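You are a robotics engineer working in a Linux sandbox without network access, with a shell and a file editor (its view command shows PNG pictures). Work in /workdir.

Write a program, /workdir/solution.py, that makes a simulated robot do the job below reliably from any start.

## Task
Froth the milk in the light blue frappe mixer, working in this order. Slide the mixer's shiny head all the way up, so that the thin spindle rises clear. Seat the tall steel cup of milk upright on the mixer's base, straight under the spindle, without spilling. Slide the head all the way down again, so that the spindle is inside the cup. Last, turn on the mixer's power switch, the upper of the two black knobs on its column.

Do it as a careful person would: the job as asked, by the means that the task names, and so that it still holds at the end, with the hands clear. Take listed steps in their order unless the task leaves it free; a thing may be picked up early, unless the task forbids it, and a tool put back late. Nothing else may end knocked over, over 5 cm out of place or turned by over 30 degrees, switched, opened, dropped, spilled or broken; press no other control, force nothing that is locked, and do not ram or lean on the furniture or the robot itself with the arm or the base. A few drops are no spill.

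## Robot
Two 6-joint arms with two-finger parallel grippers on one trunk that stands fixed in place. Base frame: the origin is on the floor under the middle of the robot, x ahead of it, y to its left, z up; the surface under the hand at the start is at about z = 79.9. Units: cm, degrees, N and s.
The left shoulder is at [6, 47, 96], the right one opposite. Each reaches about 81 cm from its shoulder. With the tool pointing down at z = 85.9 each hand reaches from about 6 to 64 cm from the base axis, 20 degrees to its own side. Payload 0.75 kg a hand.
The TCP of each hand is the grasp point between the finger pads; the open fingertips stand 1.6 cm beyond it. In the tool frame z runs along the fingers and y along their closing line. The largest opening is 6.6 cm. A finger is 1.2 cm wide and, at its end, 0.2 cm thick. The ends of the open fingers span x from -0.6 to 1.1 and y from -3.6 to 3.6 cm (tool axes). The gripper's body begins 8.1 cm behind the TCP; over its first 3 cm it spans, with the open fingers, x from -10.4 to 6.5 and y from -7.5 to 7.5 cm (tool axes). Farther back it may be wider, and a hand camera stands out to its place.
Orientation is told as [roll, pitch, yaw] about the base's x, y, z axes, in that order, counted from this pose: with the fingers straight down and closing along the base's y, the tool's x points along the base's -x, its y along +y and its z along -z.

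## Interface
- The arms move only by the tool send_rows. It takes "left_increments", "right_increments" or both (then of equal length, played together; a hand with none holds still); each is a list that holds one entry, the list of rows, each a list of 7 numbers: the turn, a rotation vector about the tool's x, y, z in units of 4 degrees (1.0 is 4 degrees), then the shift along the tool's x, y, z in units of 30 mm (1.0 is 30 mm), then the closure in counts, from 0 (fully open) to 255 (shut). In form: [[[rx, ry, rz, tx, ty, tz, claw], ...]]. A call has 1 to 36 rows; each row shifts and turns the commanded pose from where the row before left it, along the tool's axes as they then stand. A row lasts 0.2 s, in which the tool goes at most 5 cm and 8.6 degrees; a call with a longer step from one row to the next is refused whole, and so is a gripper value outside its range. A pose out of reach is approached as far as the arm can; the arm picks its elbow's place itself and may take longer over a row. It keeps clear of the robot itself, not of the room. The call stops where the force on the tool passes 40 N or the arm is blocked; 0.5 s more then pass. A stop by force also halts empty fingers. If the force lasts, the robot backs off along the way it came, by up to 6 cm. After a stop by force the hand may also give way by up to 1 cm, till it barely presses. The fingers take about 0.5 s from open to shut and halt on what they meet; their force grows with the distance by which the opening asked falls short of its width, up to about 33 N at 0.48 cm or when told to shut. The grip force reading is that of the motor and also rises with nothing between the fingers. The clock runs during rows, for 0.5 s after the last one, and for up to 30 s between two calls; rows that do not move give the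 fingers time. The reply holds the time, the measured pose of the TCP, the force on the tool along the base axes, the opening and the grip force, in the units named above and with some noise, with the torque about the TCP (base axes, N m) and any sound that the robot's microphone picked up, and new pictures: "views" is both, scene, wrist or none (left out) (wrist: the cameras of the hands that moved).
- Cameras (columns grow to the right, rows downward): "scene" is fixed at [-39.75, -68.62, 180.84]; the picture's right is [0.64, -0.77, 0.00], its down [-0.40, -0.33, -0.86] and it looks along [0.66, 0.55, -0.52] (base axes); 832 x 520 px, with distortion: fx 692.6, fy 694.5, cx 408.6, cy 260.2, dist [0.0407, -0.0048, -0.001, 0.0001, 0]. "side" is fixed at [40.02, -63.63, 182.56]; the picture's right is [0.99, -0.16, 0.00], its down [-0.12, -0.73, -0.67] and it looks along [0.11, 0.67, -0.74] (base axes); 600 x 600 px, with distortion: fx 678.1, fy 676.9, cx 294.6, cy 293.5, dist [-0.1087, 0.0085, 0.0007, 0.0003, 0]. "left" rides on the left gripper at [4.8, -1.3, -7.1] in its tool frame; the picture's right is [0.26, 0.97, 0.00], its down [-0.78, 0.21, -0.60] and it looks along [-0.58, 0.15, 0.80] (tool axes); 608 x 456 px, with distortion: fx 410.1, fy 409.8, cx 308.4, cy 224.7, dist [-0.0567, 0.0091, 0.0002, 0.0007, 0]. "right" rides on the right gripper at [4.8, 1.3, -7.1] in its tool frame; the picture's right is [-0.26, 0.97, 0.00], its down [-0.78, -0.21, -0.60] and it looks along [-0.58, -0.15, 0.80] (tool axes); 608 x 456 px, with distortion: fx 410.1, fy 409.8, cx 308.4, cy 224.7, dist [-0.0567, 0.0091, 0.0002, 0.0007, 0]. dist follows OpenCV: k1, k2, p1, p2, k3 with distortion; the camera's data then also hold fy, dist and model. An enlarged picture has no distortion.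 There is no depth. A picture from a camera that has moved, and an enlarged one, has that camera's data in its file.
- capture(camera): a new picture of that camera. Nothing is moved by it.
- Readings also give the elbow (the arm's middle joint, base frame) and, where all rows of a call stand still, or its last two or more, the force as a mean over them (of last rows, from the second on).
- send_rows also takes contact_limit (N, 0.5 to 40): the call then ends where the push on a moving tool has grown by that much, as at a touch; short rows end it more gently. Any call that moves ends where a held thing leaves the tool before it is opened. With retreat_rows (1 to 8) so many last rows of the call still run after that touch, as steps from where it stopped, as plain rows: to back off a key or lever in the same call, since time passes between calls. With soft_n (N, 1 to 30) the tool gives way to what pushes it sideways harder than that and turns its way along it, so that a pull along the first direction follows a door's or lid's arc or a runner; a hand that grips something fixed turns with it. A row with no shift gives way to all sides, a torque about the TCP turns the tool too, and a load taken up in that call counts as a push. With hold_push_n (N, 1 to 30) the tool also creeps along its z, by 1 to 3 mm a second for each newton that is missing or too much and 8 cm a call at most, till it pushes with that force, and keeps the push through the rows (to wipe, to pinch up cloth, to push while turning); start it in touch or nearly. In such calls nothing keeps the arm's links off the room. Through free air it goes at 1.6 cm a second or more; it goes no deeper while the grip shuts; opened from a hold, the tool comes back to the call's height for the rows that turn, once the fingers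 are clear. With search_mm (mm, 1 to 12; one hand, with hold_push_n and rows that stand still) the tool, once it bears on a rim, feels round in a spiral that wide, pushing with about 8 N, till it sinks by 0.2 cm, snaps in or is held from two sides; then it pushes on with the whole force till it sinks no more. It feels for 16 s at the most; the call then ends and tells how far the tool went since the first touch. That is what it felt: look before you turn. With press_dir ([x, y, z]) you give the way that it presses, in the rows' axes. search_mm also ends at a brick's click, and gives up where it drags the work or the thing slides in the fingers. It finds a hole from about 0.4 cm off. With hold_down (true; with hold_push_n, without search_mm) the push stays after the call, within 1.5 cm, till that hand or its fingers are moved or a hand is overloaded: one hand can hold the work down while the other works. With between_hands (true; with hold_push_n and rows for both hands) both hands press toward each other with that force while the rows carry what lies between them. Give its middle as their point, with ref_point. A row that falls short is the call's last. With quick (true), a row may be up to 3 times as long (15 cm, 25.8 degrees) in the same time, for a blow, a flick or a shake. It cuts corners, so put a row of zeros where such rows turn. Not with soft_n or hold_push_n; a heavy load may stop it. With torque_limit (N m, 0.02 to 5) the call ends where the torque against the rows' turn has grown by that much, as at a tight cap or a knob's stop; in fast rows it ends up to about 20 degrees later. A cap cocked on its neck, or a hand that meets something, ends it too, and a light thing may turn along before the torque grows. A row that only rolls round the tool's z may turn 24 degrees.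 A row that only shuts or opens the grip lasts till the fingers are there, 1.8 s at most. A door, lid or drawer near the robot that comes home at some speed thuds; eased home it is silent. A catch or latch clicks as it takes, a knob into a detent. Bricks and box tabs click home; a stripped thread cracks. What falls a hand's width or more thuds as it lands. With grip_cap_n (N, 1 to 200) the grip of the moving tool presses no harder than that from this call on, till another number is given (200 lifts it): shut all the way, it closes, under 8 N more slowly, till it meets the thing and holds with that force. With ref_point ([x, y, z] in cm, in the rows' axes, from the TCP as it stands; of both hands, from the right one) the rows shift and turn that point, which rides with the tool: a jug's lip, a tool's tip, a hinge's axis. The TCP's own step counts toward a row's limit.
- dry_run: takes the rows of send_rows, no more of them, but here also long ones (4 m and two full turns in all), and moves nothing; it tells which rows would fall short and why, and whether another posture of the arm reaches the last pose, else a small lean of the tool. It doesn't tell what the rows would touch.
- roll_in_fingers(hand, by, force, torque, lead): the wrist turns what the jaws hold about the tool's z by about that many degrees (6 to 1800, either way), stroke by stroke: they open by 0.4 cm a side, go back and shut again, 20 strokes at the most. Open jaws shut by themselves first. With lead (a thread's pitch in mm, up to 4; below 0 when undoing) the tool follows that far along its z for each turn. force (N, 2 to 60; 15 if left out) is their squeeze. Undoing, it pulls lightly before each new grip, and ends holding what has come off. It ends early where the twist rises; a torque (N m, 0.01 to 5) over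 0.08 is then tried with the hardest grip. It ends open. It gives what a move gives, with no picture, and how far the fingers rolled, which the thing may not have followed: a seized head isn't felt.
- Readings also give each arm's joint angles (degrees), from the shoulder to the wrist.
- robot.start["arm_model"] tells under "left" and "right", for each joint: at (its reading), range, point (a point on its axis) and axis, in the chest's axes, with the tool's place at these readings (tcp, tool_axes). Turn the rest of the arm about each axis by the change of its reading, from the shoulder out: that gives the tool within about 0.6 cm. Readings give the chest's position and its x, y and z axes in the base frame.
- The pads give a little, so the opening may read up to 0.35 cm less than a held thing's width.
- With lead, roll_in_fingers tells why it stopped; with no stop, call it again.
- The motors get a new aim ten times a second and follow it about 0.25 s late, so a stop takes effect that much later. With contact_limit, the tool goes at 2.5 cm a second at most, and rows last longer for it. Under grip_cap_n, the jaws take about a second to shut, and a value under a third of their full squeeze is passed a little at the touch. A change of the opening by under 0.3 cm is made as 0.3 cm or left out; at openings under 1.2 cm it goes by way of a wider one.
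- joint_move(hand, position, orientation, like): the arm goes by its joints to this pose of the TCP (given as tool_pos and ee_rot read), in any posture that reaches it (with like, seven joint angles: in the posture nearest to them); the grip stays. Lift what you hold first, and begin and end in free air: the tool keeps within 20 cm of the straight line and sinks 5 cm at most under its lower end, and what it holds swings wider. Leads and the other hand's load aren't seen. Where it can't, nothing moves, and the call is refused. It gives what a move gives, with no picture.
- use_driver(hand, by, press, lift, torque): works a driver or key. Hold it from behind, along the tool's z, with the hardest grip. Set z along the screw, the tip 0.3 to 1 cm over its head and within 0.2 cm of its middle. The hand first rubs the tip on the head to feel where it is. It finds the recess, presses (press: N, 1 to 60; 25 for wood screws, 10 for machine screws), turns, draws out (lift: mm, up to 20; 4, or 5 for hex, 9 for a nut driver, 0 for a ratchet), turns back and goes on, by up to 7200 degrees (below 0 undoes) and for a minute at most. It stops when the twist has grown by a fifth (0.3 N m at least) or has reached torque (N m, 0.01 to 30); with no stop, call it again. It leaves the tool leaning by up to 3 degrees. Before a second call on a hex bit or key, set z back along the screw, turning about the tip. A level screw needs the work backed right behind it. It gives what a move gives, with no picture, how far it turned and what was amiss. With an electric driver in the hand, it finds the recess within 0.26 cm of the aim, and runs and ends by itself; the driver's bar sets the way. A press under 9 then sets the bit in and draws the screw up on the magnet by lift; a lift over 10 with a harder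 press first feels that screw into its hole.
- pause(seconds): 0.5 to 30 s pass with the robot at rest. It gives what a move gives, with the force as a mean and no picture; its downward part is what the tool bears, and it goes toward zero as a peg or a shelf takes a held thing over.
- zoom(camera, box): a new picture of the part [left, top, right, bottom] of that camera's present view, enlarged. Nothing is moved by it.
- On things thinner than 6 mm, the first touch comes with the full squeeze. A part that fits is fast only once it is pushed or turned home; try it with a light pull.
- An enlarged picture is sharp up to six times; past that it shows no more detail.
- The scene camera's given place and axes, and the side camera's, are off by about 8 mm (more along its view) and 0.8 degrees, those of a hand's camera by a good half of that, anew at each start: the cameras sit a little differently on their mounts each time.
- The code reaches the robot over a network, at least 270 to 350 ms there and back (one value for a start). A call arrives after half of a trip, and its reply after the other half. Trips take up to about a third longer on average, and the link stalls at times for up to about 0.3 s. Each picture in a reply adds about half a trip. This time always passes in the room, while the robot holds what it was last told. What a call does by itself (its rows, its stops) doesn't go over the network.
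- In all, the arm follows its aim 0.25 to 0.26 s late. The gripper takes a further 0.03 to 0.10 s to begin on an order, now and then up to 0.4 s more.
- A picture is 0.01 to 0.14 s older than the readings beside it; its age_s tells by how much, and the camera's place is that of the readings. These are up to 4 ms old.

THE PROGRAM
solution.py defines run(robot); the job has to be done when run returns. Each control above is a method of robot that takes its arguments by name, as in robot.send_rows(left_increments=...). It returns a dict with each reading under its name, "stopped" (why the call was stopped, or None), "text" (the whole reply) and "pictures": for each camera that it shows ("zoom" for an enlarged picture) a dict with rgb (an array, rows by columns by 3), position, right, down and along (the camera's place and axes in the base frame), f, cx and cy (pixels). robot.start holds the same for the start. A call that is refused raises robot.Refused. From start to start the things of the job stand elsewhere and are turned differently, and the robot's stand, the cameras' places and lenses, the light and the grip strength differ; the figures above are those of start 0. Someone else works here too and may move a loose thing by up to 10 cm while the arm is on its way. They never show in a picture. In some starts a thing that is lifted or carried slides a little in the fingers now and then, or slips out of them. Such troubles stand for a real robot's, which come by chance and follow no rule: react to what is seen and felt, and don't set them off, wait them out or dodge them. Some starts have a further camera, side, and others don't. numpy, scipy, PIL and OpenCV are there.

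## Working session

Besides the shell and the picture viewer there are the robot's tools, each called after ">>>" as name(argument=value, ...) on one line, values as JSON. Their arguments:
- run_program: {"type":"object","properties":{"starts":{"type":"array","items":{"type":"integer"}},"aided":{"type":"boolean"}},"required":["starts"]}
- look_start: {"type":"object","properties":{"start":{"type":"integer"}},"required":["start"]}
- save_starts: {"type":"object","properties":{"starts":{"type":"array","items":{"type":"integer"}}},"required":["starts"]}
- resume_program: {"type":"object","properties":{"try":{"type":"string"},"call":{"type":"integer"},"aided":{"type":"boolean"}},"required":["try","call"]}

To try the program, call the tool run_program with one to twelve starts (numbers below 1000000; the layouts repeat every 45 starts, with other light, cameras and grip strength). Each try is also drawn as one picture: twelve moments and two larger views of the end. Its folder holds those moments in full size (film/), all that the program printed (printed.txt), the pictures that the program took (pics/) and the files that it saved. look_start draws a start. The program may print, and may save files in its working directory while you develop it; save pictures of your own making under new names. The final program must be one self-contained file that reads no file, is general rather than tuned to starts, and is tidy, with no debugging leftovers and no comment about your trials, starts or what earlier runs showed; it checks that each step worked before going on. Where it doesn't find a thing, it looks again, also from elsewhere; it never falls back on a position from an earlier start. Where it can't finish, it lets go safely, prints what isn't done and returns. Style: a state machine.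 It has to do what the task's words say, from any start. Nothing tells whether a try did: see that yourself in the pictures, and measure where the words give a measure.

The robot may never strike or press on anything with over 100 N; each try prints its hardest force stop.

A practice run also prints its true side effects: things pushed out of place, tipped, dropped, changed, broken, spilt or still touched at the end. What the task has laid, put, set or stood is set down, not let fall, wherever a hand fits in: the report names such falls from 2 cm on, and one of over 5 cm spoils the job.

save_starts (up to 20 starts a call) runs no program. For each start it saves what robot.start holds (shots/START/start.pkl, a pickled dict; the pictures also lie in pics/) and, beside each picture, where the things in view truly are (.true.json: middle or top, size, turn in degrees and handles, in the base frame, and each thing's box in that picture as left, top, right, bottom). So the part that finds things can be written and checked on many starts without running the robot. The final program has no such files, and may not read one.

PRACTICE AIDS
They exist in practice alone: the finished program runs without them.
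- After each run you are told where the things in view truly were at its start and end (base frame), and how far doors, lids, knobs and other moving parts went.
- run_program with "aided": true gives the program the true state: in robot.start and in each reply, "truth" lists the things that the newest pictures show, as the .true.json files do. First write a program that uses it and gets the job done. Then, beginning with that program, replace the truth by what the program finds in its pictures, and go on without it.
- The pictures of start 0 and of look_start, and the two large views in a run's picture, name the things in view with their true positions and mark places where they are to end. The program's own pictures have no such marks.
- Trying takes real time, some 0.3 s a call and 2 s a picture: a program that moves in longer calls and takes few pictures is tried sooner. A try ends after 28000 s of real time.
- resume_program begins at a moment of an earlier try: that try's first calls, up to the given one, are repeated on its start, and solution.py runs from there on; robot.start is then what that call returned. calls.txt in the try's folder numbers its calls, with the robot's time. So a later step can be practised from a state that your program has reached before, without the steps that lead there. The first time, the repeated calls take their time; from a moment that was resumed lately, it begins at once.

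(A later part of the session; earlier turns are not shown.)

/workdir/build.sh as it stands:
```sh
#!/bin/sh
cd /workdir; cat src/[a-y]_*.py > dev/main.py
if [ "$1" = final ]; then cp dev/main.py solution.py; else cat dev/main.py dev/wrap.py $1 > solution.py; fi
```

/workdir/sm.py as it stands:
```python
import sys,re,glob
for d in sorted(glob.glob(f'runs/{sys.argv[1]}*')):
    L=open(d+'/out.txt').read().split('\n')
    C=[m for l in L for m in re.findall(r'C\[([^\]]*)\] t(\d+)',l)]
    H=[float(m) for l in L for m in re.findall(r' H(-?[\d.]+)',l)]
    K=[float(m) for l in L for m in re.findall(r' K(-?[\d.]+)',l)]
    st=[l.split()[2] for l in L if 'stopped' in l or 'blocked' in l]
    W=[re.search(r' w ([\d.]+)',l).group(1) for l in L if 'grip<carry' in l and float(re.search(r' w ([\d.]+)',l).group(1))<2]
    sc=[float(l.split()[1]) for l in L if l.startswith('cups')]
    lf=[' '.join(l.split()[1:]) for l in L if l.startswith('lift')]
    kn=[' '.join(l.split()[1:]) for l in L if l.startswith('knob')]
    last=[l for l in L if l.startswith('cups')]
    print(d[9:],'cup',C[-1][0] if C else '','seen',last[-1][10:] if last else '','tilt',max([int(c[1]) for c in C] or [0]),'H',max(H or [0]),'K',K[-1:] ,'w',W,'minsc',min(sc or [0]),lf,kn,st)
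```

```bash
cd /workdir && python3 sm.py 047; for s in 2012 4 22; do grep -E "grip<seat_cup" runs/047_start$s/out.txt | cut -c1-170; done
```

```text
start2012 cup -0.1 0. -0.1 seen [-0.01 -0.02 0. ] tilt 5 H 12.0 K [89.5] w ['0.48', '0.57'] minsc 0.53 ['0.63 12.00', '0.60 -0.05'] ['158 -2', '153 92'] []
start22 cup 0.1 -0. -0.  seen [0.07 -0.08 0. ] tilt 5 H 12.0 K [90.0] w ['0.64'] minsc 0.3 ['0.63 12.05', '0.57 0.00'] ['181 0', '161 90'] ['line<switch_on']
start4 cup 0. -0. 0.1 seen [0.09 -0.13 0. ] tilt 13 H 12.0 K [89.8] w ['0.47', '0.65'] minsc 0.59 ['0.61 12.05', '0.56 0.00'] ['171 0', '156 90'] []
184.2 r grip<seat_cup [-9. -12.5 9.8] e [0.1 0. 0.4] F [-14 -4 2] w 4.8 q [17 21 104 67 30 -92] C[-3.4 -4.2 -0.1] t0 h-107 H11.9 K0.0
197.1 r grip<seat_cup [-9.3 -12.6 7.4] e [0.3 -0.5 0.1] F [3 2 7] w 4.75 q [25 28 108 138 29 -144] C[-2.7 -3.1 0.1] t0 h-11 H12.0 K0.0
151.2 l grip<seat_cup [-9.9 12.9 8.6] e [0.3 0.4 0.2] F [-10 4 4] w 4.8 q [-24 23 106 -93 28 115] C[-4.1 3.6 -0. ] t0 h-42 H12.0 K0.0
```

```bash
cd /workdir && ./build.sh final && cp solution.py dev/final_v3.py && python3 -m pyflakes solution.py; wc -l solution.py; grep -nE "open\(|truth|pickle|print\(" solution.py; awk 'length>110' solution.py | wc -l
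```

```text
1549 solution.py
1144:            print("Done: the cup is seated, the head is down and the power is on.")
1147:            print(f"Could not {state.value}: {trouble}. Not done: {', '.join(s.value for s in left)}.")
0
python3.13: No module named pyflakes
```

>>> run_program(starts=[2014,2015,2016,2017,2018,2019,2020,2021,2022,2023,2024,2025])

```text
start 2014: the program ran to its end; ended at 314 s after 138 calls; force stops 0; side effects: none; picture: runs/048_start2014/film.png
truly, at the start (base frame, cm): mixer head middle [66.3, -11.1, 106.8], slid to 12.0 (shut 0.0, open 12.0); tall mixer cup middle [43.3, 24.0, 85.7], turned -69.0 degrees; mixer cup stand top [65.3, -11.1, 82.9], turned -87.0 degrees; power switch of the frappe mixer middle [74.7, -20.1, 105.4], turned to 0.0 degrees (shut 0.0, open 90.0); juicer cover middle [50.7, 43.9, 117.4], turned to 0.0 degrees (shut 0.0, open 95.0); still water key middle [56.7, -44.7, 114.4], slid to -0.0 (shut 0.0, open 0.4); juicer start key middle [50.8, 41.1, 131.9], slid to -0.0 (shut 0.0, open 0.4); sparkling water key middle [57.3, -54.7, 114.4], slid to -0.0 (shut 0.0, open 0.4); left squeezing drum middle [60.2, 51.7, 118.9], turned to -0.0 degrees (shut 0.0, open 360.0); power switch of the orange juicer middle [50.7, 30.1, 131.9], turned to 90.0 degrees (shut 0.0, open 90.0); right squeezing drum middle [61.0, 37.7, 118.9], turned to -0.0 degrees (shut 0.0, open 360.0); white-lidded ginseng canister middle [30.5, 73.0, 88.1], turned -87.0 degrees; peel drawer middle [56.5, 54.5, 88.4], slid to 0.0 (shut 0.0, open 11.0)
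truly, at the end (base frame, cm): mixer head middle [66.3, -11.1, 106.8], slid to 12.0 (shut 0.0, open 12.0); tall mixer cup middle [66.9, -10.1, 88.7], turned -145.0 degrees; mixer cup stand top [65.3, -11.1, 82.9], turned -87.0 degrees; power switch of the frappe mixer middle [74.7, -20.1, 105.4], turned to 90.0 degrees (shut 0.0, open 90.0); juicer cover middle [50.7, 43.9, 117.4], turned to 0.0 degrees (shut 0.0, open 95.0); juicer start key middle [50.8, 41.1, 131.9], slid to -0.0 (shut 0.0, open 0.4); still water key middle [56.7, -44.7, 114.4], slid to -0.0 (shut 0.0, open 0.4); sparkling water key middle [57.3, -54.7, 114.4], slid to -0.0 (shut 0.0, open 0.4); left squeezing drum middle [60.2, 51.7, 118.9], turned to -0.0 degrees (shut 0.0, open 360.0); power switch of the orange juicer middle [50.7, 30.1, 131.9], turned to 90.0 degrees (shut 0.0, open 90.0); right squeezing drum middle [61.0, 37.7, 118.9], turned to -0.0 degrees (shut 0.0, open 360.0); white-lidded ginseng canister middle [30.5, 73.0, 88.1], turned -87.0 degrees; peel drawer middle [56.5, 54.5, 88.4], slid to 0.0 (shut 0.0, open 11.0)
truly, parts that move: mixer head slides from 0 (shut) to 120 (open) mm: 120 at the start, -0 to 120 on the way, 120 at the end; power switch of the frappe mixer turns from 0 (shut) to 90 (open) degrees: 0 at the start, 0 to 90 on the way, 90 at the end; juicer cover turns from 0 (shut) to 95 (open) degrees: 0 at the start, 0 to 0 on the way, 0 at the end; still water key slides from 0 (shut) to 4 (open) mm: -0 at the start, -0 to -0 on the way, -0 at the end; juicer start key slides from 0 (shut) to 4 (open) mm: -0 at the start, -0 to -0 on the way, -0 at the end; sparkling water key slides from 0 (shut) to 4 (open) mm: -0 at the start, -0 to -0 on the way, -0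 at the end; left squeezing drum turns from 0 (shut) to 360 (open) degrees: -0 at the start, -0 to -0 on the way, -0 at the end; power switch of the orange juicer turns from 0 (shut) to 90 (open) degrees: 90 at the start, 90 to 90 on the way, 90 at the end
Done: the cup is seated, the head is down and the power is on.

start 2015: the program ran to its end; ended at 311 s after 139 calls; force stops 0; side effects: none; picture: runs/048_start2015/film.png
truly, at the start (base frame, cm): mixer head middle [63.8, -9.8, 107.0], slid to 12.0 (shut 0.0, open 12.0); tall mixer cup middle [61.9, 14.1, 85.8], turned -29.0 degrees; mixer cup stand top [62.8, -9.8, 83.1], turned -93.0 degrees; power switch of the frappe mixer middle [71.2, -19.7, 105.6], turned to 0.0 degrees (shut 0.0, open 90.0); sparkling water key middle [50.4, -52.3, 114.6], slid to -0.0 (shut 0.0, open 0.4); still water key middle [50.8, -42.3, 114.6], slid to -0.0 (shut 0.0, open 0.4); juicer cover middle [53.9, 46.4, 117.5], turned to 0.0 degrees (shut 0.0, open 95.0); juicer start key middle [53.7, 43.7, 132.1], slid to -0.0 (shut 0.0, open 0.4); power switch of the orange juicer middle [52.5, 32.7, 132.1], turned to 90.0 degrees (shut 0.0, open 90.0); right squeezing drum middle [63.5, 39.2, 119.1], turned to -0.0 degrees (shut 0.0, open 360.0); left squeezing drum middle [64.2, 53.2, 119.1], turned to -0.0 degrees (shut 0.0, open 360.0); soda gas valve middle [64.7, -63.9, 114.1], turned to 0.0 degrees (shut 0.0, open 180.0); white-lidded ginseng canister middle [36.8, 77.5, 88.3], turned -93.0 degrees; peel drawer middle [60.7, 56.4, 88.5], slid to 0.0 (shut 0.0, open 11.0); power switch of the cream whipper middle [50.3, -82.8, 100.1], turned to 90.0 degrees (shut 0.0, open 90.0)
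truly, at the end (base frame, cm): mixer head middle [63.8, -9.8, 107.0], slid to 12.0 (shut 0.0, open 12.0); tall mixer cup middle [63.0, -8.1, 88.8], turned -98.0 degrees; mixer cup stand top [62.8, -9.8, 83.1], turned -93.0 degrees; power switch of the frappe mixer middle [71.2, -19.7, 105.6], turned to 90.0 degrees (shut 0.0, open 90.0); sparkling water key middle [50.4, -52.3, 114.6], slid to -0.0 (shut 0.0, open 0.4); still water key middle [50.8, -42.3, 114.6], slid to -0.0 (shut 0.0, open 0.4); juicer cover middle [53.9, 46.4, 117.5], turned to 0.0 degrees (shut 0.0, open 95.0); juicer start key middle [53.7, 43.7, 132.1], slid to -0.0 (shut 0.0, open 0.4); power switch of the orange juicer middle [52.5, 32.7, 132.1], turned to 90.0 degrees (shut 0.0, open 90.0); right squeezing drum middle [63.5, 39.2, 119.1], turned to -0.0 degrees (shut 0.0, open 360.0); left squeezing drum middle [64.2, 53.2, 119.1], turned to -0.0 degrees (shut 0.0, open 360.0); soda gas valve middle [64.7, -63.9, 114.1], turned to 0.0 degrees (shut 0.0, open 180.0); white-lidded ginseng canister middle [36.8, 77.5, 88.3], turned -93.0 degrees; peel drawer middle [60.7, 56.4, 88.5], slid to 0.0 (shut 0.0, open 11.0); power switch of the cream whipper middle [50.3, -82.8, 100.1], turned to 90.0 degrees (shut 0.0, open 90.0)
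truly, parts that move: mixer head slides from 0 (shut) to 120 (open) mm: 120 at the start, -0 to 120 on the way, 120 at the end; power switch of the frappe mixer turns from 0 (shut) to 90 (open) degrees: 0 at the start, 0 to 90 on the way, 90 at the end; sparkling water key slides from 0 (shut) to 4 (open) mm: -0 at the start, -0 to -0 on the way, -0 at the end; still water key slides from 0 (shut) to 4 (open) mm: -0 at the start, -0 to -0 on the way, -0 at the end; juicer cover turns from 0 (shut) to 95 (open) degrees: 0 at the start, 0 to 0 on the way, 0 at the end; juicer start key slides from 0 (shut) to 4 (open) mm: -0 at the start, -0 to -0 on the way, -0 at the end; power switch of the orange juicer turns from 0 (shut) to 90 (open) degrees: 90 at the start, 90 to 90 on the way, 90 at the end; right squeezing drum turns from 0 (shut) to 360 (open) degrees: -0 at the start, -0 to -0 on the way, -0 at the end
Done: the cup is seated, the head is down and the power is on.

start 2016: the program ran to its end; ended at 401 s after 164 calls; force stops 2, the hardest at 64 N; side effects: none; picture: runs/048_start2016/film.png
truly, at the start (base frame, cm): mixer head middle [61.9, 4.8, 107.3], slid to 12.0 (shut 0.0, open 12.0); tall mixer cup middle [39.3, 27.5, 86.2], turned 125.0 degrees; mixer cup stand top [60.9, 4.7, 83.5], turned -88.0 degrees; power switch of the frappe mixer middle [70.1, -4.5, 106.0], turned to 0.0 degrees (shut 0.0, open 90.0); juicer cover middle [47.7, 60.1, 117.9], turned to 0.0 degrees (shut 0.0, open 95.0); sparkling water key middle [51.8, -38.6, 115.0], slid to -0.0 (shut 0.0, open 0.4); power switch of the orange juicer middle [47.4, 46.3, 132.5], turned to 90.0 degrees (shut 0.0, open 90.0); juicer start key middle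 [47.8, 57.3, 132.5], slid to -0.0 (shut 0.0, open 0.4); still water key middle [51.5, -28.6, 115.0], slid to -0.0 (shut 0.0, open 0.4); right squeezing drum middle [57.9, 53.7, 119.5], turned to -0.0 degrees (shut 0.0, open 360.0); power switch of the cream whipper middle [54.1, -69.0, 100.5], turned to 90.0 degrees (shut 0.0, open 90.0); peel drawer middle [53.8, 70.5, 88.9], slid to 0.0 (shut 0.0, open 11.0); cream well lid middle [62.7, -75.3, 122.0], turned to -0.0 degrees (shut 0.0, open 88.0)
truly, at the end (base frame, cm): mixer head middle [61.9, 4.8, 107.3], slid to 12.0 (shut 0.0, open 12.0); tall mixer cup middle [62.6, 3.6, 89.2], turned 145.0 degrees; mixer cup stand top [60.9, 4.7, 83.5], turned -88.0 degrees; power switch of the frappe mixer middle [70.1, -4.5, 106.0], turned to 90.0 degrees (shut 0.0, open 90.0); juicer cover middle [47.7, 60.1, 117.9], turned to 0.0 degrees (shut 0.0, open 95.0); sparkling water key middle [51.8, -38.6, 115.0], slid to -0.0 (shut 0.0, open 0.4); power switch of the orange juicer middle [47.4, 46.3, 132.5], turned to 90.0 degrees (shut 0.0, open 90.0); juicer start key middle [47.8, 57.3, 132.5], slid to -0.0 (shut 0.0, open 0.4); still water key middle [51.5, -28.6, 115.0], slid to -0.0 (shut 0.0, open 0.4); right squeezing drum middle [57.9, 53.7, 119.5], turned to -0.0 degrees (shut 0.0, open 360.0); power switch of the cream whipper middle [54.1, -69.0, 100.5], turned to 90.0 degrees (shut 0.0, open 90.0); peel drawer middle [53.8, 70.5, 88.9], slid to 0.0 (shut 0.0, open 11.0); cream well lid middle [62.7, -75.3, 122.0], turned to -0.0 degrees (shut 0.0, open 88.0)
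truly, parts that move: mixer head slides from 0 (shut) to 120 (open) mm: 120 at the start, -0 to 120 on the way, 120 at the end; power switch of the frappe mixer turns from 0 (shut) to 90 (open) degrees: 0 at the start, 0 to 90 on the way, 90 at the end; juicer cover turns from 0 (shut) to 95 (open) degrees: 0 at the start, 0 to 0 on the way, 0 at the end; sparkling water key slides from 0 (shut) to 4 (open) mm: -0 at the start, -0 to -0 on the way, -0 at the end; power switch of the orange juicer turns from 0 (shut) to 90 (open) degrees: 90 at the start, 90 to 90 on the way, 90 at the end; juicer start key slides from 0 (shut) to 4 (open) mm: -0 at the start, -0 to -0 on the way, -0 at the end; still water key slides from 0 (shut) to 4 (open) mm: -0 at the start, -0 to -0 on the way, -0 at the end; right squeezing drum turns from 0 (shut) to 360 (open) degrees: -0 at the start, -0 to -0 on the way, -0 at the end
Done: the cup is seated, the head is down and the power is on.

start 2017: the program ran to its end; ended at 327 s after 139 calls; force stops 0; side effects: none; picture: runs/048_start2017/film.png
truly, at the start (base frame, cm): mixer head middle [66.8, -11.0, 106.1], slid to 12.0 (shut 0.0, open 12.0); tall mixer cup middle [66.3, 13.6, 85.0], turned 46.0 degrees; mixer cup stand top [65.8, -10.9, 82.2], turned -94.0 degrees; power switch of the frappe mixer middle [74.0, -21.0, 104.7], turned to 0.0 degrees (shut 0.0, open 90.0); sparkling water key middle [52.6, -53.2, 113.7], slid to -0.0 (shut 0.0, open 0.4); still water key middle [53.2, -43.2, 113.7], slid to -0.0 (shut 0.0, open 0.4); juicer cover middle [57.8, 45.4, 116.7], turned to 0.0 degrees (shut 0.0, open 95.0); juicer start key middle [57.6, 42.7, 131.2], slid to -0.0 (shut 0.0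, open 0.4); power switch of the orange juicer middle [56.2, 31.8, 131.2], turned to 90.0 degrees (shut 0.0, open 90.0); right squeezing drum middle [67.4, 38.1, 118.2], turned to -0.0 degrees (shut 0.0, open 360.0); left squeezing drum middle [68.2, 52.0, 118.2], turned to -0.0 degrees (shut 0.0, open 360.0); soda gas valve middle [66.8, -65.1, 113.2], turned to 0.0 degrees (shut 0.0, open 180.0); white-lidded ginseng canister middle [41.2, 76.8, 87.4], turned -94.0 degrees
truly, at the end (base frame, cm): mixer head middle [66.8, -11.0, 106.1], slid to 12.0 (shut 0.0, open 12.0); tall mixer cup middle [64.2, -10.2, 88.0], turned -23.0 degrees; mixer cup stand top [65.8, -10.9, 82.2], turned -94.0 degrees; power switch of the frappe mixer middle [74.0, -21.0, 104.7], turned to 90.0 degrees (shut 0.0, open 90.0); sparkling water key middle [52.6, -53.2, 113.7], slid to -0.0 (shut 0.0, open 0.4); still water key middle [53.2, -43.2, 113.7], slid to -0.0 (shut 0.0, open 0.4); juicer cover middle [57.8, 45.4, 116.7], turned to 0.0 degrees (shut 0.0, open 95.0); juicer start key middle [57.6, 42.7, 131.2], slid to -0.0 (shut 0.0, open 0.4); power switch of the orange juicer middle [56.2, 31.8, 131.2], turned to 90.0 degrees (shut 0.0, open 90.0); right squeezing drum middle [67.4, 38.1, 118.2], turned to -0.0 degrees (shut 0.0, open 360.0); left squeezing drum middle [68.2, 52.0, 118.2], turned to -0.0 degrees (shut 0.0, open 360.0); soda gas valve middle [66.8, -65.1, 113.2], turned to 0.0 degrees (shut 0.0, open 180.0); white-lidded ginseng canister middle [41.2, 76.8, 87.4], turned -94.0 degrees
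truly, parts that move: mixer head slides from 0 (shut) to 120 (open) mm: 120 at the start, -0 to 120 on the way, 120 at the end; power switch of the frappe mixer turns from 0 (shut) to 90 (open) degrees: 0 at the start, 0 to 90 on the way, 90 at the end; sparkling water key slides from 0 (shut) to 4 (open) mm: -0 at the start, -0 to -0 on the way, -0 at the end; still water key slides from 0 (shut) to 4 (open) mm: -0 at the start, -0 to -0 on the way, -0 at the end; juicer cover turns from 0 (shut) to 95 (open) degrees: 0 at the start, 0 to 0 on the way, 0 at the end; juicer start key slides from 0 (shut) to 4 (open) mm: -0 at the start, -0 to -0 on the way, -0 at the end; power switch of the orange juicer turns from 0 (shut) to 90 (open) degrees: 90 at the start, 90 to 90 on the way, 90 at the end; right squeezing drum turns from 0 (shut) to 360 (open) degrees: -0 at the start, -0 to -0 on the way, -0 at the end
Done: the cup is seated, the head is down and the power is on.

start 2018: the program ran to its end; ended at 333 s after 140 calls; force stops 2, the hardest at 40 N; side effects: none; picture: runs/048_start2018/film.png
truly, at the start (base frame, cm): mixer head middle [68.2, -8.9, 107.1], slid to 12.0 (shut 0.0, open 12.0); tall mixer cup middle [53.1, 20.2, 85.9], turned 8.0 degrees; mixer cup stand top [67.2, -9.0, 83.2], turned -85.0 degrees; power switch of the frappe mixer middle [76.8, -17.8, 105.7], turned to 0.0 degrees (shut 0.0, open 90.0); juicer cover middle [51.1, 45.6, 117.6], turned to 0.0 degrees (shut 0.0, open 95.0); juicer start key middle [51.3, 42.8, 132.2], slid to -0.0 (shut 0.0, open 0.4); still water key middle [59.5, -42.8, 114.7], slid to -0.0 (shut 0.0, open 0.4); sparkling water key middle [60.3, -52.7, 114.7], slid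 to -0.0 (shut 0.0, open 0.4); power switch of the orange juicer middle [51.5, 31.8, 132.2], turned to 90.0 degrees (shut 0.0, open 90.0); left squeezing drum middle [60.4, 53.6, 119.2], turned to -0.0 degrees (shut 0.0, open 360.0); right squeezing drum middle [61.6, 39.7, 119.2], turned to -0.0 degrees (shut 0.0, open 360.0); white-lidded ginseng canister middle [30.1, 74.2, 88.4], turned -85.0 degrees; peel drawer middle [56.6, 56.3, 88.7], slid to 0.0 (shut 0.0, open 11.0)
truly, at the end (base frame, cm): mixer head middle [68.2, -8.9, 107.1], slid to 12.0 (shut 0.0, open 12.0); tall mixer cup middle [67.5, -7.4, 88.9], turned -100.0 degrees; mixer cup stand top [67.2, -9.0, 83.2], turned -85.0 degrees; power switch of the frappe mixer middle [76.8, -17.8, 105.7], turned to 90.0 degrees (shut 0.0, open 90.0); juicer cover middle [51.1, 45.6, 117.6], turned to 0.0 degrees (shut 0.0, open 95.0); juicer start key middle [51.3, 42.8, 132.2], slid to -0.0 (shut 0.0, open 0.4); still water key middle [59.5, -42.8, 114.7], slid to -0.0 (shut 0.0, open 0.4); sparkling water key middle [60.3, -52.7, 114.7], slid to -0.0 (shut 0.0, open 0.4); power switch of the orange juicer middle [51.5, 31.8, 132.2], turned to 90.0 degrees (shut 0.0, open 90.0); left squeezing drum middle [60.4, 53.6, 119.2], turned to -0.0 degrees (shut 0.0, open 360.0); right squeezing drum middle [61.6, 39.7, 119.2], turned to -0.0 degrees (shut 0.0, open 360.0); white-lidded ginseng canister middle [30.1, 74.2, 88.4], turned -85.0 degrees; peel drawer middle [56.6, 56.3, 88.7], slid to 0.0 (shut 0.0, open 11.0)
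truly, parts that move: mixer head slides from 0 (shut) to 120 (open) mm: 120 at the start, -0 to 120 on the way, 120 at the end; power switch of the frappe mixer turns from 0 (shut) to 90 (open) degrees: 0 at the start, 0 to 90 on the way, 90 at the end; juicer cover turns from 0 (shut) to 95 (open) degrees: 0 at the start, 0 to 0 on the way, 0 at the end; juicer start key slides from 0 (shut) to 4 (open) mm: -0 at the start, -0 to -0 on the way, -0 at the end; still water key slides from 0 (shut) to 4 (open) mm: -0 at the start, -0 to -0 on the way, -0 at the end; sparkling water key slides from 0 (shut) to 4 (open) mm: -0 at the start, -0 to -0 on the way, -0 at the end; power switch of the orange juicer turns from 0 (shut) to 90 (open) degrees: 90 at the start, 90 to 90 on the way, 90 at the end; left squeezing drum turns from 0 (shut) to 360 (open) degrees: -0 at the start, -0 to -0 on the way, -0 at the end
Done: the cup is seated, the head is down and the power is on.

start 2019: the program ran to its end; ended at 261 s after 114 calls; force stops 0; side effects: none; picture: runs/048_start2019/film.png
truly, at the start (base frame, cm): mixer head middle [66.1, -12.5, 105.9], slid to 12.0 (shut 0.0, open 12.0); tall mixer cup middle [50.0, 2.8, 84.8], turned -168.0 degrees; mixer cup stand top [65.1, -12.5, 82.0], turned -95.0 degrees; power switch of the frappe mixer middle [73.1, -22.7, 104.5], turned to 0.0 degrees (shut 0.0, open 90.0); still water key middle [51.7, -44.4, 113.5], slid to -0.0 (shut 0.0, open 0.4); sparkling water key middle [50.8, -54.4, 113.5], slid to -0.0 (shut 0.0, open 0.4); juicer cover middle [58.5, 44.1, 116.5], turned to 0.0 degrees (shut 0.0, open 95.0); juicer start key middle [58.3, 41.3, 131.0], slid to -0.0 (shut 0.0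, open 0.4); power switch of the orange juicer middle [56.6, 30.5, 131.0], turned to 90.0 degrees (shut 0.0, open 90.0); left squeezing drum middle [69.1, 50.4, 118.0], turned to -0.0 degrees (shut 0.0, open 360.0); right squeezing drum middle [67.9, 36.5, 118.0], turned to -0.0 degrees (shut 0.0, open 360.0); white-lidded ginseng canister middle [42.7, 75.8, 87.2], turned -95.0 degrees
truly, at the end (base frame, cm): mixer head middle [66.1, -12.5, 105.9], slid to 12.0 (shut 0.0, open 12.0); tall mixer cup middle [66.8, -12.8, 87.8], turned 169.0 degrees; power switch of the frappe mixer middle [73.1, -22.7, 104.5], turned to 90.0 degrees (shut 0.0, open 90.0); still water key middle [51.7, -44.4, 113.5], slid to -0.0 (shut 0.0, open 0.4); sparkling water key middle [50.8, -54.4, 113.5], slid to -0.0 (shut 0.0, open 0.4); juicer cover middle [58.5, 44.1, 116.5], turned to 0.0 degrees (shut 0.0, open 95.0); juicer start key middle [58.3, 41.3, 131.0], slid to -0.0 (shut 0.0, open 0.4); power switch of the orange juicer middle [56.6, 30.5, 131.0], turned to 90.0 degrees (shut 0.0, open 90.0); left squeezing drum middle [69.1, 50.4, 118.0], turned to -0.0 degrees (shut 0.0, open 360.0); right squeezing drum middle [67.9, 36.5, 118.0], turned to -0.0 degrees (shut 0.0, open 360.0); white-lidded ginseng canister middle [42.7, 75.8, 87.2], turned -95.0 degrees
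truly, parts that move: mixer head slides from 0 (shut) to 120 (open) mm: 120 at the start, -0 to 120 on the way, 120 at the end; power switch of the frappe mixer turns from 0 (shut) to 90 (open) degrees: 0 at the start, 0 to 90 on the way, 90 at the end; still water key slides from 0 (shut) to 4 (open) mm: -0 at the start, -0 to -0 on the way, -0 at the end; sparkling water key slides from 0 (shut) to 4 (open) mm: -0 at the start, -0 to -0 on the way, -0 at the end; juicer cover turns from 0 (shut) to 95 (open) degrees: 0 at the start, 0 to 0 on the way, 0 at the end; juicer start key slides from 0 (shut) to 4 (open) mm: -0 at the start, -0 to -0 on the way, -0 at the end; power switch of the orange juicer turns from 0 (shut) to 90 (open) degrees: 90 at the start, 90 to 90 on the way, 90 at the end; left squeezing drum turns from 0 (shut) to 360 (open) degrees: -0 at the start, -0 to -0 on the way, -0 at the end
Done: the cup is seated, the head is down and the power is on.

start 2020: the program ran to its end; ended at 288 s after 122 calls; force stops 0; side effects: none; picture: runs/048_start2020/film.png
truly, at the start (base frame, cm): mixer head middle [60.3, -1.4, 106.4], slid to 12.0 (shut 0.0, open 12.0); tall mixer cup middle [46.0, 22.1, 85.3], turned -179.0 degrees; mixer cup stand top [59.3, -1.4, 82.6], turned -89.0 degrees; power switch of the frappe mixer middle [68.4, -10.8, 105.0], turned to 0.0 degrees (shut 0.0, open 90.0); juicer cover middle [46.7, 54.0, 117.0], turned to 0.0 degrees (shut 0.0, open 95.0); sparkling water key middle [49.7, -44.7, 114.0], slid to -0.0 (shut 0.0, open 0.4); still water key middle [49.5, -34.7, 114.0], slid to -0.0 (shut 0.0, open 0.4); juicer start key middle [46.7, 51.3, 131.6], slid to -0.0 (shut 0.0,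 open 0.4); power switch of the orange juicer middle [46.2, 40.3, 131.6], turned to 90.0 degrees (shut 0.0, open 90.0); right squeezing drum middle [56.8, 47.5, 118.6], turned to -0.0 degrees (shut 0.0, open 360.0); left squeezing drum middle [56.5, 61.5, 118.6], turned to -0.0 degrees (shut 0.0, open 360.0); soda gas valve middle [64.8, -55.3, 113.6], turned to 0.0 degrees (shut 0.0, open 180.0); power switch of the cream whipper middle [51.7, -75.1, 99.6], turned to 90.0 degrees (shut 0.0, open 90.0); peel drawer middle [52.8, 64.4, 88.0], slid to 0.0 (shut 0.0, open 11.0)
truly, at the end (base frame, cm): mixer head middle [60.3, -1.4, 106.4], slid to 12.0 (shut 0.0, open 12.0); tall mixer cup middle [61.1, -1.9, 88.3], turned 165.0 degrees; mixer cup stand top [59.3, -1.4, 82.6], turned -89.0 degrees; power switch of the frappe mixer middle [68.4, -10.8, 105.0], turned to 89.8 degrees (shut 0.0, open 90.0); juicer cover middle [46.7, 54.0, 117.0], turned to 0.0 degrees (shut 0.0, open 95.0); sparkling water key middle [49.7, -44.7, 114.0], slid to -0.0 (shut 0.0, open 0.4); still water key middle [49.5, -34.7, 114.0], slid to -0.0 (shut 0.0, open 0.4); juicer start key middle [46.7, 51.3, 131.6], slid to -0.0 (shut 0.0, open 0.4); power switch of the orange juicer middle [46.2, 40.3, 131.6], turned to 90.0 degrees (shut 0.0, open 90.0); right squeezing drum middle [56.8, 47.5, 118.6], turned to -0.0 degrees (shut 0.0, open 360.0); left squeezing drum middle [56.5, 61.5, 118.6], turned to -0.0 degrees (shut 0.0, open 360.0); soda gas valve middle [64.8, -55.3, 113.6], turned to 0.0 degrees (shut 0.0, open 180.0); power switch of the cream whipper middle [51.7, -75.1, 99.6], turned to 90.0 degrees (shut 0.0, open 90.0); peel drawer middle [52.8, 64.4, 88.0], slid to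 0.0 (shut 0.0, open 11.0)
truly, parts that move: mixer head slides from 0 (shut) to 120 (open) mm: 120 at the start, -0 to 120 on the way, 120 at the end; power switch of the frappe mixer turns from 0 (shut) to 90 (open) degrees: 0 at the start, 0 to 90 on the way, 89.8 at the end; juicer cover turns from 0 (shut) to 95 (open) degrees: 0 at the start, 0 to 0 on the way, 0 at the end; sparkling water key slides from 0 (shut) to 4 (open) mm: -0 at the start, -0 to -0 on the way, -0 at the end; still water key slides from 0 (shut) to 4 (open) mm: -0 at the start, -0 to -0 on the way, -0 at the end; juicer start key slides from 0 (shut) to 4 (open) mm: -0 at the start, -0 to -0 on the way, -0 at the end; power switch of the orange juicer turns from 0 (shut) to 90 (open) degrees: 90 at the start, 90 to 90 on the way, 90 at the end; right squeezing drum turns from 0 (shut) to 360 (open) degrees: -0 at the start, -0 to -0 on the way, -0 at the end
Done: the cup is seated, the head is down and the power is on.

start 2021: the program ran to its end; ended at 373 s after 162 calls; force stops 3, the hardest at 40 N; side effects: none; picture: runs/048_start2021/film.png
truly, at the start (base frame, cm): mixer head middle [73.2, -14.6, 107.0], slid to 12.0 (shut 0.0, open 12.0); tall mixer cup middle [64.7, 4.6, 85.9], turned 177.0 degrees; mixer cup stand top [72.2, -14.7, 83.2], turned -84.0 degrees; power switch of the frappe mixer middle [82.0, -23.2, 105.6], turned to 0.0 degrees (shut 0.0, open 90.0); juicer cover middle [55.2, 39.7, 117.6], turned to 0.0 degrees (shut 0.0, open 95.0); juicer start key middle [55.5, 36.9, 132.2], slid to -0.0 (shut 0.0, open 0.4); white-lidded ginseng canister middle [33.8, 67.9, 88.3], turned -84.0 degrees; left squeezing drum middle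 [64.4, 47.9, 119.2], turned to -0.0 degrees (shut 0.0, open 360.0); still water key middle [65.1, -48.5, 114.6], slid to -0.0 (shut 0.0, open 0.4); power switch of the orange juicer middle [55.9, 25.9, 132.2], turned to 90.0 degrees (shut 0.0, open 90.0); sparkling water key middle [66.1, -58.5, 114.6], slid to -0.0 (shut 0.0, open 0.4); right squeezing drum middle [65.8, 34.0, 119.2], turned to -0.0 degrees (shut 0.0, open 360.0); peel drawer middle [60.5, 50.5, 88.6], slid to 0.0 (shut 0.0, open 11.0); mixer rinse key middle [52.0, 81.3, 103.4], slid to -0.0 (shut 0.0, open 0.4)
truly, at the end (base frame, cm): mixer head middle [73.2, -14.6, 107.0], slid to 12.0 (shut 0.0, open 12.0); tall mixer cup middle [73.7, -15.0, 88.9], turned 158.0 degrees; mixer cup stand top [72.2, -14.7, 83.2], turned -84.0 degrees; power switch of the frappe mixer middle [82.0, -23.2, 105.6], turned to 90.0 degrees (shut 0.0, open 90.0); juicer cover middle [55.2, 39.7, 117.6], turned to 0.0 degrees (shut 0.0, open 95.0); juicer start key middle [55.5, 36.9, 132.2], slid to -0.0 (shut 0.0, open 0.4); white-lidded ginseng canister middle [33.8, 67.9, 88.3], turned -84.0 degrees; left squeezing drum middle [64.4, 47.9, 119.2], turned to -0.0 degrees (shut 0.0, open 360.0); still water key middle [65.1, -48.5, 114.6], slid to -0.0 (shut 0.0, open 0.4); power switch of the orange juicer middle [55.9, 25.9, 132.2], turned to 90.0 degrees (shut 0.0, open 90.0); sparkling water key middle [66.1, -58.5, 114.6], slid to -0.0 (shut 0.0, open 0.4); right squeezing drum middle [65.8, 34.0, 119.2], turned to -0.0 degrees (shut 0.0, open 360.0); peel drawer middle [60.5, 50.5, 88.6], slid to 0.0 (shut 0.0, open 11.0); mixer rinse key middle [52.0, 81.3, 103.4], slid to -0.0 (shut 0.0, open 0.4)
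truly, parts that move: mixer head slides from 0 (shut) to 120 (open) mm: 120 at the start, -0 to 120 on the way, 120 at the end; power switch of the frappe mixer turns from 0 (shut) to 90 (open) degrees: 0 at the start, 0 to 90 on the way, 90 at the end; juicer cover turns from 0 (shut) to 95 (open) degrees: 0 at the start, 0 to 0 on the way, 0 at the end; juicer start key slides from 0 (shut) to 4 (open) mm: -0 at the start, -0 to -0 on the way, -0 at the end; left squeezing drum turns from 0 (shut) to 360 (open) degrees: -0 at the start, -0 to -0 on the way, -0 at the end; still water key slides from 0 (shut) to 4 (open) mm: -0 at the start, -0 to -0 on the way, -0 at the end; power switch of the orange juicer turns from 0 (shut) to 90 (open) degrees: 90 at the start, 90 to 90 on the way, 90 at the end; sparkling water key slides from 0 (shut) to 4 (open) mm: -0 at the start, -0 to -0 on the way, -0 at the end
Done: the cup is seated, the head is down and the power is on.

start 2022: the program ran to its end; ended at 479 s after 192 calls; force stops 5, the hardest at 51 N; side effects: none; picture: runs/048_start2022/film.png
truly, at the start (base frame, cm): mixer head middle [66.0, -4.3, 106.6], slid to 12.0 (shut 0.0, open 12.0); tall mixer cup middle [59.5, 11.9, 85.5], turned 115.0 degrees; mixer cup stand top [65.0, -4.3, 82.8], turned -86.0 degrees; power switch of the frappe mixer middle [74.5, -13.2, 105.3], turned to 0.0 degrees (shut 0.0, open 90.0); juicer cover middle [49.6, 50.4, 117.2], turned to 0.0 degrees (shut 0.0, open 95.0); juicer start key middle [49.7, 47.7, 131.8], slid to -0.0 (shut 0.0, open 0.4); power switch of the orange juicer middle [49.8, 36.7, 131.8], turned to 90.0 degrees (shut 0.0, open 90.0); sparkling water key middle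 [57.6, -48.0, 114.3], slid to -0.0 (shut 0.0, open 0.4); still water key middle [56.9, -38.0, 114.3], slid to -0.0 (shut 0.0, open 0.4); right squeezing drum middle [60.0, 44.4, 118.8], turned to -0.0 degrees (shut 0.0, open 360.0); left squeezing drum middle [59.0, 58.4, 118.8], turned to -0.0 degrees (shut 0.0, open 360.0); peel drawer middle [55.2, 61.1, 88.2], slid to 0.0 (shut 0.0, open 11.0); white-lidded ginseng canister middle [28.9, 79.3, 88.0], turned -86.0 degrees
truly, at the end (base frame, cm): mixer head middle [66.0, -4.3, 106.6], slid to 12.0 (shut 0.0, open 12.0); tall mixer cup middle [65.0, -6.0, 88.5], turned 87.0 degrees; mixer cup stand top [65.0, -4.3, 82.8], turned -86.0 degrees; power switch of the frappe mixer middle [74.5, -13.2, 105.3], turned to 90.0 degrees (shut 0.0, open 90.0); juicer cover middle [49.6, 50.4, 117.2], turned to 0.0 degrees (shut 0.0, open 95.0); juicer start key middle [49.7, 47.7, 131.8], slid to -0.0 (shut 0.0, open 0.4); power switch of the orange juicer middle [49.8, 36.7, 131.8], turned to 90.0 degrees (shut 0.0, open 90.0); sparkling water key middle [57.6, -48.0, 114.3], slid to -0.0 (shut 0.0, open 0.4); still water key middle [56.9, -38.0, 114.3], slid to -0.0 (shut 0.0, open 0.4); right squeezing drum middle [60.0, 44.4, 118.8], turned to -0.0 degrees (shut 0.0, open 360.0); left squeezing drum middle [59.0, 58.4, 118.8], turned to -0.0 degrees (shut 0.0, open 360.0); peel drawer middle [55.2, 61.1, 88.2], slid to 0.0 (shut 0.0, open 11.0); white-lidded ginseng canister middle [28.9, 79.3, 88.0], turned -86.0 degrees
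truly, parts that move: mixer head slides from 0 (shut) to 120 (open) mm: 120 at the start, 2.9 to 120 on the way, 120 at the end; power switch of the frappe mixer turns from 0 (shut) to 90 (open) degrees: 0 at the start, 0 to 90 on the way, 90 at the end; juicer cover turns from 0 (shut) to 95 (open) degrees: 0 at the start, 0 to 0 on the way, 0 at the end; juicer start key slides from 0 (shut) to 4 (open) mm: -0 at the start, -0 to -0 on the way, -0 at the end; power switch of the orange juicer turns from 0 (shut) to 90 (open) degrees: 90 at the start, 90 to 90 on the way, 90 at the end; sparkling water key slides from 0 (shut) to 4 (open) mm: -0 at the start, -0 to -0 on the way, -0 at the end; still water key slides from 0 (shut) to 4 (open) mm: -0 at the start, -0 to -0 on the way, -0 at the end; right squeezing drum turns from 0 (shut) to 360 (open) degrees: -0 at the start, -0 to -0 on the way, -0 at the end
Done: the cup is seated, the head is down and the power is on.

start 2023: the program ran to its end; ended at 309 s after 136 calls; force stops 0; side effects: none; picture: runs/048_start2023/film.png
truly, at the start (base frame, cm): mixer head middle [67.1, -14.9, 106.7], slid to 12.0 (shut 0.0, open 12.0); tall mixer cup middle [40.3, 17.8, 85.6], turned -69.0 degrees; mixer cup stand top [66.1, -14.8, 82.8], turned -97.0 degrees; power switch of the frappe mixer middle [73.8, -25.2, 105.3], turned to 0.0 degrees (shut 0.0, open 90.0); still water key middle [51.9, -46.3, 114.3], slid to -0.0 (shut 0.0, open 0.4); sparkling water key middle [50.7, -56.3, 114.3], slid to -0.0 (shut 0.0, open 0.4); juicer cover middle [61.2, 41.9, 117.3], turned to 0.0 degrees (shut 0.0, open 95.0); juicer start key middle [60.9, 39.2, 131.8], slid to -0.0 (shut 0.0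, open 0.4); power switch of the orange juicer middle [58.9, 28.4, 131.8], turned to 90.0 degrees (shut 0.0, open 90.0); left squeezing drum middle [71.9, 48.0, 118.8], turned to -0.0 degrees (shut 0.0, open 360.0); white-lidded ginseng canister middle [46.3, 74.1, 88.0], turned -97.0 degrees
truly, at the end (base frame, cm): mixer head middle [67.1, -14.9, 106.7], slid to 12.0 (shut 0.0, open 12.0); tall mixer cup middle [67.4, -13.7, 88.6], turned -138.0 degrees; mixer cup stand top [66.1, -14.8, 82.8], turned -97.0 degrees; power switch of the frappe mixer middle [73.8, -25.2, 105.3], turned to 89.6 degrees (shut 0.0, open 90.0); still water key middle [51.9, -46.3, 114.3], slid to -0.0 (shut 0.0, open 0.4); sparkling water key middle [50.7, -56.3, 114.3], slid to -0.0 (shut 0.0, open 0.4); juicer cover middle [61.2, 41.9, 117.3], turned to 0.0 degrees (shut 0.0, open 95.0); juicer start key middle [60.9, 39.2, 131.8], slid to -0.0 (shut 0.0, open 0.4); power switch of the orange juicer middle [58.9, 28.4, 131.8], turned to 90.0 degrees (shut 0.0, open 90.0); left squeezing drum middle [71.9, 48.0, 118.8], turned to -0.0 degrees (shut 0.0, open 360.0); white-lidded ginseng canister middle [46.3, 74.1, 88.0], turned -97.0 degrees
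truly, parts that move: mixer head slides from 0 (shut) to 120 (open) mm: 120 at the start, -0 to 120 on the way, 120 at the end; power switch of the frappe mixer turns from 0 (shut) to 90 (open) degrees: 0 at the start, 0 to 90 on the way, 89.6 at the end; still water key slides from 0 (shut) to 4 (open) mm: -0 at the start, -0 to -0 on the way, -0 at the end; sparkling water key slides from 0 (shut) to 4 (open) mm: -0 at the start, -0 to -0 on the way, -0 at the end; juicer cover turns from 0 (shut) to 95 (open) degrees: 0 at the start, 0 to 0 on the way, 0 at the end; juicer start key slides from 0 (shut) to 4 (open) mm: -0 at the start, -0 to -0 on the way, -0 at the end; power switch of the orange juicer turns from 0 (shut) to 90 (open) degrees: 90 at the start, 90 to 90 on the way, 90 at the end; left squeezing drum turns from 0 (shut) to 360 (open) degrees: -0 at the start, -0 to -0 on the way, -0 at the end
Done: the cup is seated, the head is down and the power is on.

start 2024: the program ran to its end; ended at 296 s after 131 calls; force stops 0; side effects: none; picture: runs/048_start2024/film.png
truly, at the start (base frame, cm): mixer head middle [70.3, -11.8, 107.5], slid to 12.0 (shut 0.0, open 12.0); tall mixer cup middle [46.5, -2.7, 86.4], turned -11.0 degrees; mixer cup stand top [69.3, -11.7, 83.6], turned -96.0 degrees; power switch of the frappe mixer middle [77.1, -22.1, 106.1], turned to 0.0 degrees (shut 0.0, open 90.0); sparkling water key middle [54.3, -53.4, 115.1], slid to -0.0 (shut 0.0, open 0.4); still water key middle [55.4, -43.4, 115.1], slid to -0.0 (shut 0.0, open 0.4); juicer cover middle [63.8, 44.9, 118.1], turned to 0.0 degrees (shut 0.0, open 95.0); juicer start key middle [63.5, 42.2, 132.6], slid to -0.0 (shut 0.0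, open 0.4); power switch of the orange juicer middle [61.6, 31.3, 132.6], turned to 90.0 degrees (shut 0.0, open 90.0); soda gas valve middle [67.9, -65.9, 114.6], turned to 0.0 degrees (shut 0.0, open 180.0); right squeezing drum middle [73.1, 37.1, 119.6], turned to -0.0 degrees (shut 0.0, open 360.0); white-lidded ginseng canister middle [48.7, 77.0, 88.8], turned -96.0 degrees; left squeezing drum middle [74.5, 51.1, 119.6], turned to -0.0 degrees (shut 0.0, open 360.0)
truly, at the end (base frame, cm): mixer head middle [70.3, -11.8, 107.5], slid to 12.0 (shut 0.0, open 12.0); tall mixer cup middle [68.4, -9.9, 89.4], turned -69.0 degrees; mixer cup stand top [69.3, -11.7, 83.6], turned -96.0 degrees; power switch of the frappe mixer middle [77.1, -22.1, 106.1], turned to 90.0 degrees (shut 0.0, open 90.0); sparkling water key middle [54.3, -53.4, 115.1], slid to -0.0 (shut 0.0, open 0.4); still water key middle [55.4, -43.4, 115.1], slid to -0.0 (shut 0.0, open 0.4); juicer cover middle [63.8, 44.9, 118.1], turned to 0.0 degrees (shut 0.0, open 95.0); juicer start key middle [63.5, 42.2, 132.6], slid to -0.0 (shut 0.0, open 0.4); power switch of the orange juicer middle [61.6, 31.3, 132.6], turned to 90.0 degrees (shut 0.0, open 90.0); soda gas valve middle [67.9, -65.9, 114.6], turned to 0.0 degrees (shut 0.0, open 180.0); right squeezing drum middle [73.1, 37.1, 119.6], turned to -0.0 degrees (shut 0.0, open 360.0); white-lidded ginseng canister middle [48.7, 77.0, 88.8], turned -96.0 degrees; left squeezing drum middle [74.5, 51.1, 119.6], turned to -0.0 degrees (shut 0.0, open 360.0)
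truly, parts that move: mixer head slides from 0 (shut) to 120 (open) mm: 120 at the start, -0 to 120 on the way, 120 at the end; power switch of the frappe mixer turns from 0 (shut) to 90 (open) degrees: 0 at the start, 0 to 90 on the way, 90 at the end; sparkling water key slides from 0 (shut) to 4 (open) mm: -0 at the start, -0 to -0 on the way, -0 at the end; still water key slides from 0 (shut) to 4 (open) mm: -0 at the start, -0 to -0 on the way, -0 at the end; juicer cover turns from 0 (shut) to 95 (open) degrees: 0 at the start, 0 to 0 on the way, 0 at the end; juicer start key slides from 0 (shut) to 4 (open) mm: -0 at the start, -0 to -0 on the way, -0 at the end; power switch of the orange juicer turns from 0 (shut) to 90 (open) degrees: 90 at the start, 90 to 90 on the way, 90 at the end; soda gas valve turns from 0 (shut) to 180 (open) degrees: 0 at the start, 0 to 0 on the way, 0 at the end
Done: the cup is seated, the head is down and the power is on.

start 2025: the program ran to its end; ended at 283 s after 118 calls; force stops 0; side effects: none; picture: runs/048_start2025/film.png
truly, at the start (base frame, cm): mixer head middle [67.2, -11.9, 107.1], slid to 12.0 (shut 0.0, open 12.0); tall mixer cup middle [44.2, 0.5, 86.0], turned 113.0 degrees; mixer cup stand top [66.3, -12.0, 83.2], turned -85.0 degrees; power switch of the frappe mixer middle [75.9, -20.7, 105.7], turned to 0.0 degrees (shut 0.0, open 90.0); juicer cover middle [50.1, 42.6, 117.7], turned to 0.0 degrees (shut 0.0, open 95.0); juicer start key middle [50.3, 39.9, 132.2], slid to -0.0 (shut 0.0, open 0.4); still water key middle [58.6, -45.7, 114.7], slid to -0.0 (shut 0.0, open 0.4); left squeezing drum middle [59.5, 50.7, 119.2], turned to -0.0 degrees (shut 0.0,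 open 360.0); sparkling water key middle [59.4, -55.7, 114.7], slid to -0.0 (shut 0.0, open 0.4); power switch of the orange juicer middle [50.5, 28.8, 132.2], turned to 90.0 degrees (shut 0.0, open 90.0); right squeezing drum middle [60.6, 36.7, 119.2], turned to -0.0 degrees (shut 0.0, open 360.0); white-lidded ginseng canister middle [29.1, 71.2, 88.4], turned -85.0 degrees; peel drawer middle [55.6, 53.4, 88.7], slid to 0.0 (shut 0.0, open 11.0); mixer rinse key middle [47.6, 84.3, 103.4], slid to -0.0 (shut 0.0, open 0.4)
truly, at the end (base frame, cm): mixer head middle [67.2, -11.9, 107.1], slid to 12.0 (shut 0.0, open 12.0); tall mixer cup middle [66.9, -13.5, 89.0], turned 114.0 degrees; mixer cup stand top [66.3, -12.0, 83.2], turned -85.0 degrees; power switch of the frappe mixer middle [75.9, -20.7, 105.7], turned to 89.6 degrees (shut 0.0, open 90.0); juicer cover middle [50.1, 42.6, 117.7], turned to 0.0 degrees (shut 0.0, open 95.0); juicer start key middle [50.3, 39.9, 132.2], slid to -0.0 (shut 0.0, open 0.4); still water key middle [58.6, -45.7, 114.7], slid to -0.0 (shut 0.0, open 0.4); left squeezing drum middle [59.5, 50.7, 119.2], turned to -0.0 degrees (shut 0.0, open 360.0); sparkling water key middle [59.4, -55.7, 114.7], slid to -0.0 (shut 0.0, open 0.4); power switch of the orange juicer middle [50.5, 28.8, 132.2], turned to 90.0 degrees (shut 0.0, open 90.0); right squeezing drum middle [60.6, 36.7, 119.2], turned to -0.0 degrees (shut 0.0, open 360.0); white-lidded ginseng canister middle [29.1, 71.2, 88.4], turned -85.0 degrees; peel drawer middle [55.6, 53.4, 88.7], slid to 0.0 (shut 0.0, open 11.0); mixer rinse key middle [47.6, 84.3, 103.4], slid to -0.0 (shut 0.0, open 0.4)
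truly, parts that move: mixer head slides from 0 (shut) to 120 (open) mm: 120 at the start, -0 to 120 on the way, 120 at the end; power switch of the frappe mixer turns from 0 (shut) to 90 (open) degrees: 0 at the start, 0 to 90 on the way, 89.6 at the end; juicer cover turns from 0 (shut) to 95 (open) degrees: 0 at the start, 0 to 0 on the way, 0 at the end; juicer start key slides from 0 (shut) to 4 (open) mm: -0 at the start, -0 to -0 on the way, -0 at the end; still water key slides from 0 (shut) to 4 (open) mm: -0 at the start, -0 to -0 on the way, -0 at the end; left squeezing drum turns from 0 (shut) to 360 (open) degrees: -0 at the start, -0 to -0 on the way, -0 at the end; sparkling water key slides from 0 (shut) to 4 (open) mm: -0 at the start, -0 to -0 on the way, -0 at the end; power switch of the orange juicer turns from 0 (shut) to 90 (open) degrees: 90 at the start, 90 to 90 on the way, 90 at the end
Done: the cup is seated, the head is down and the power is on.
```

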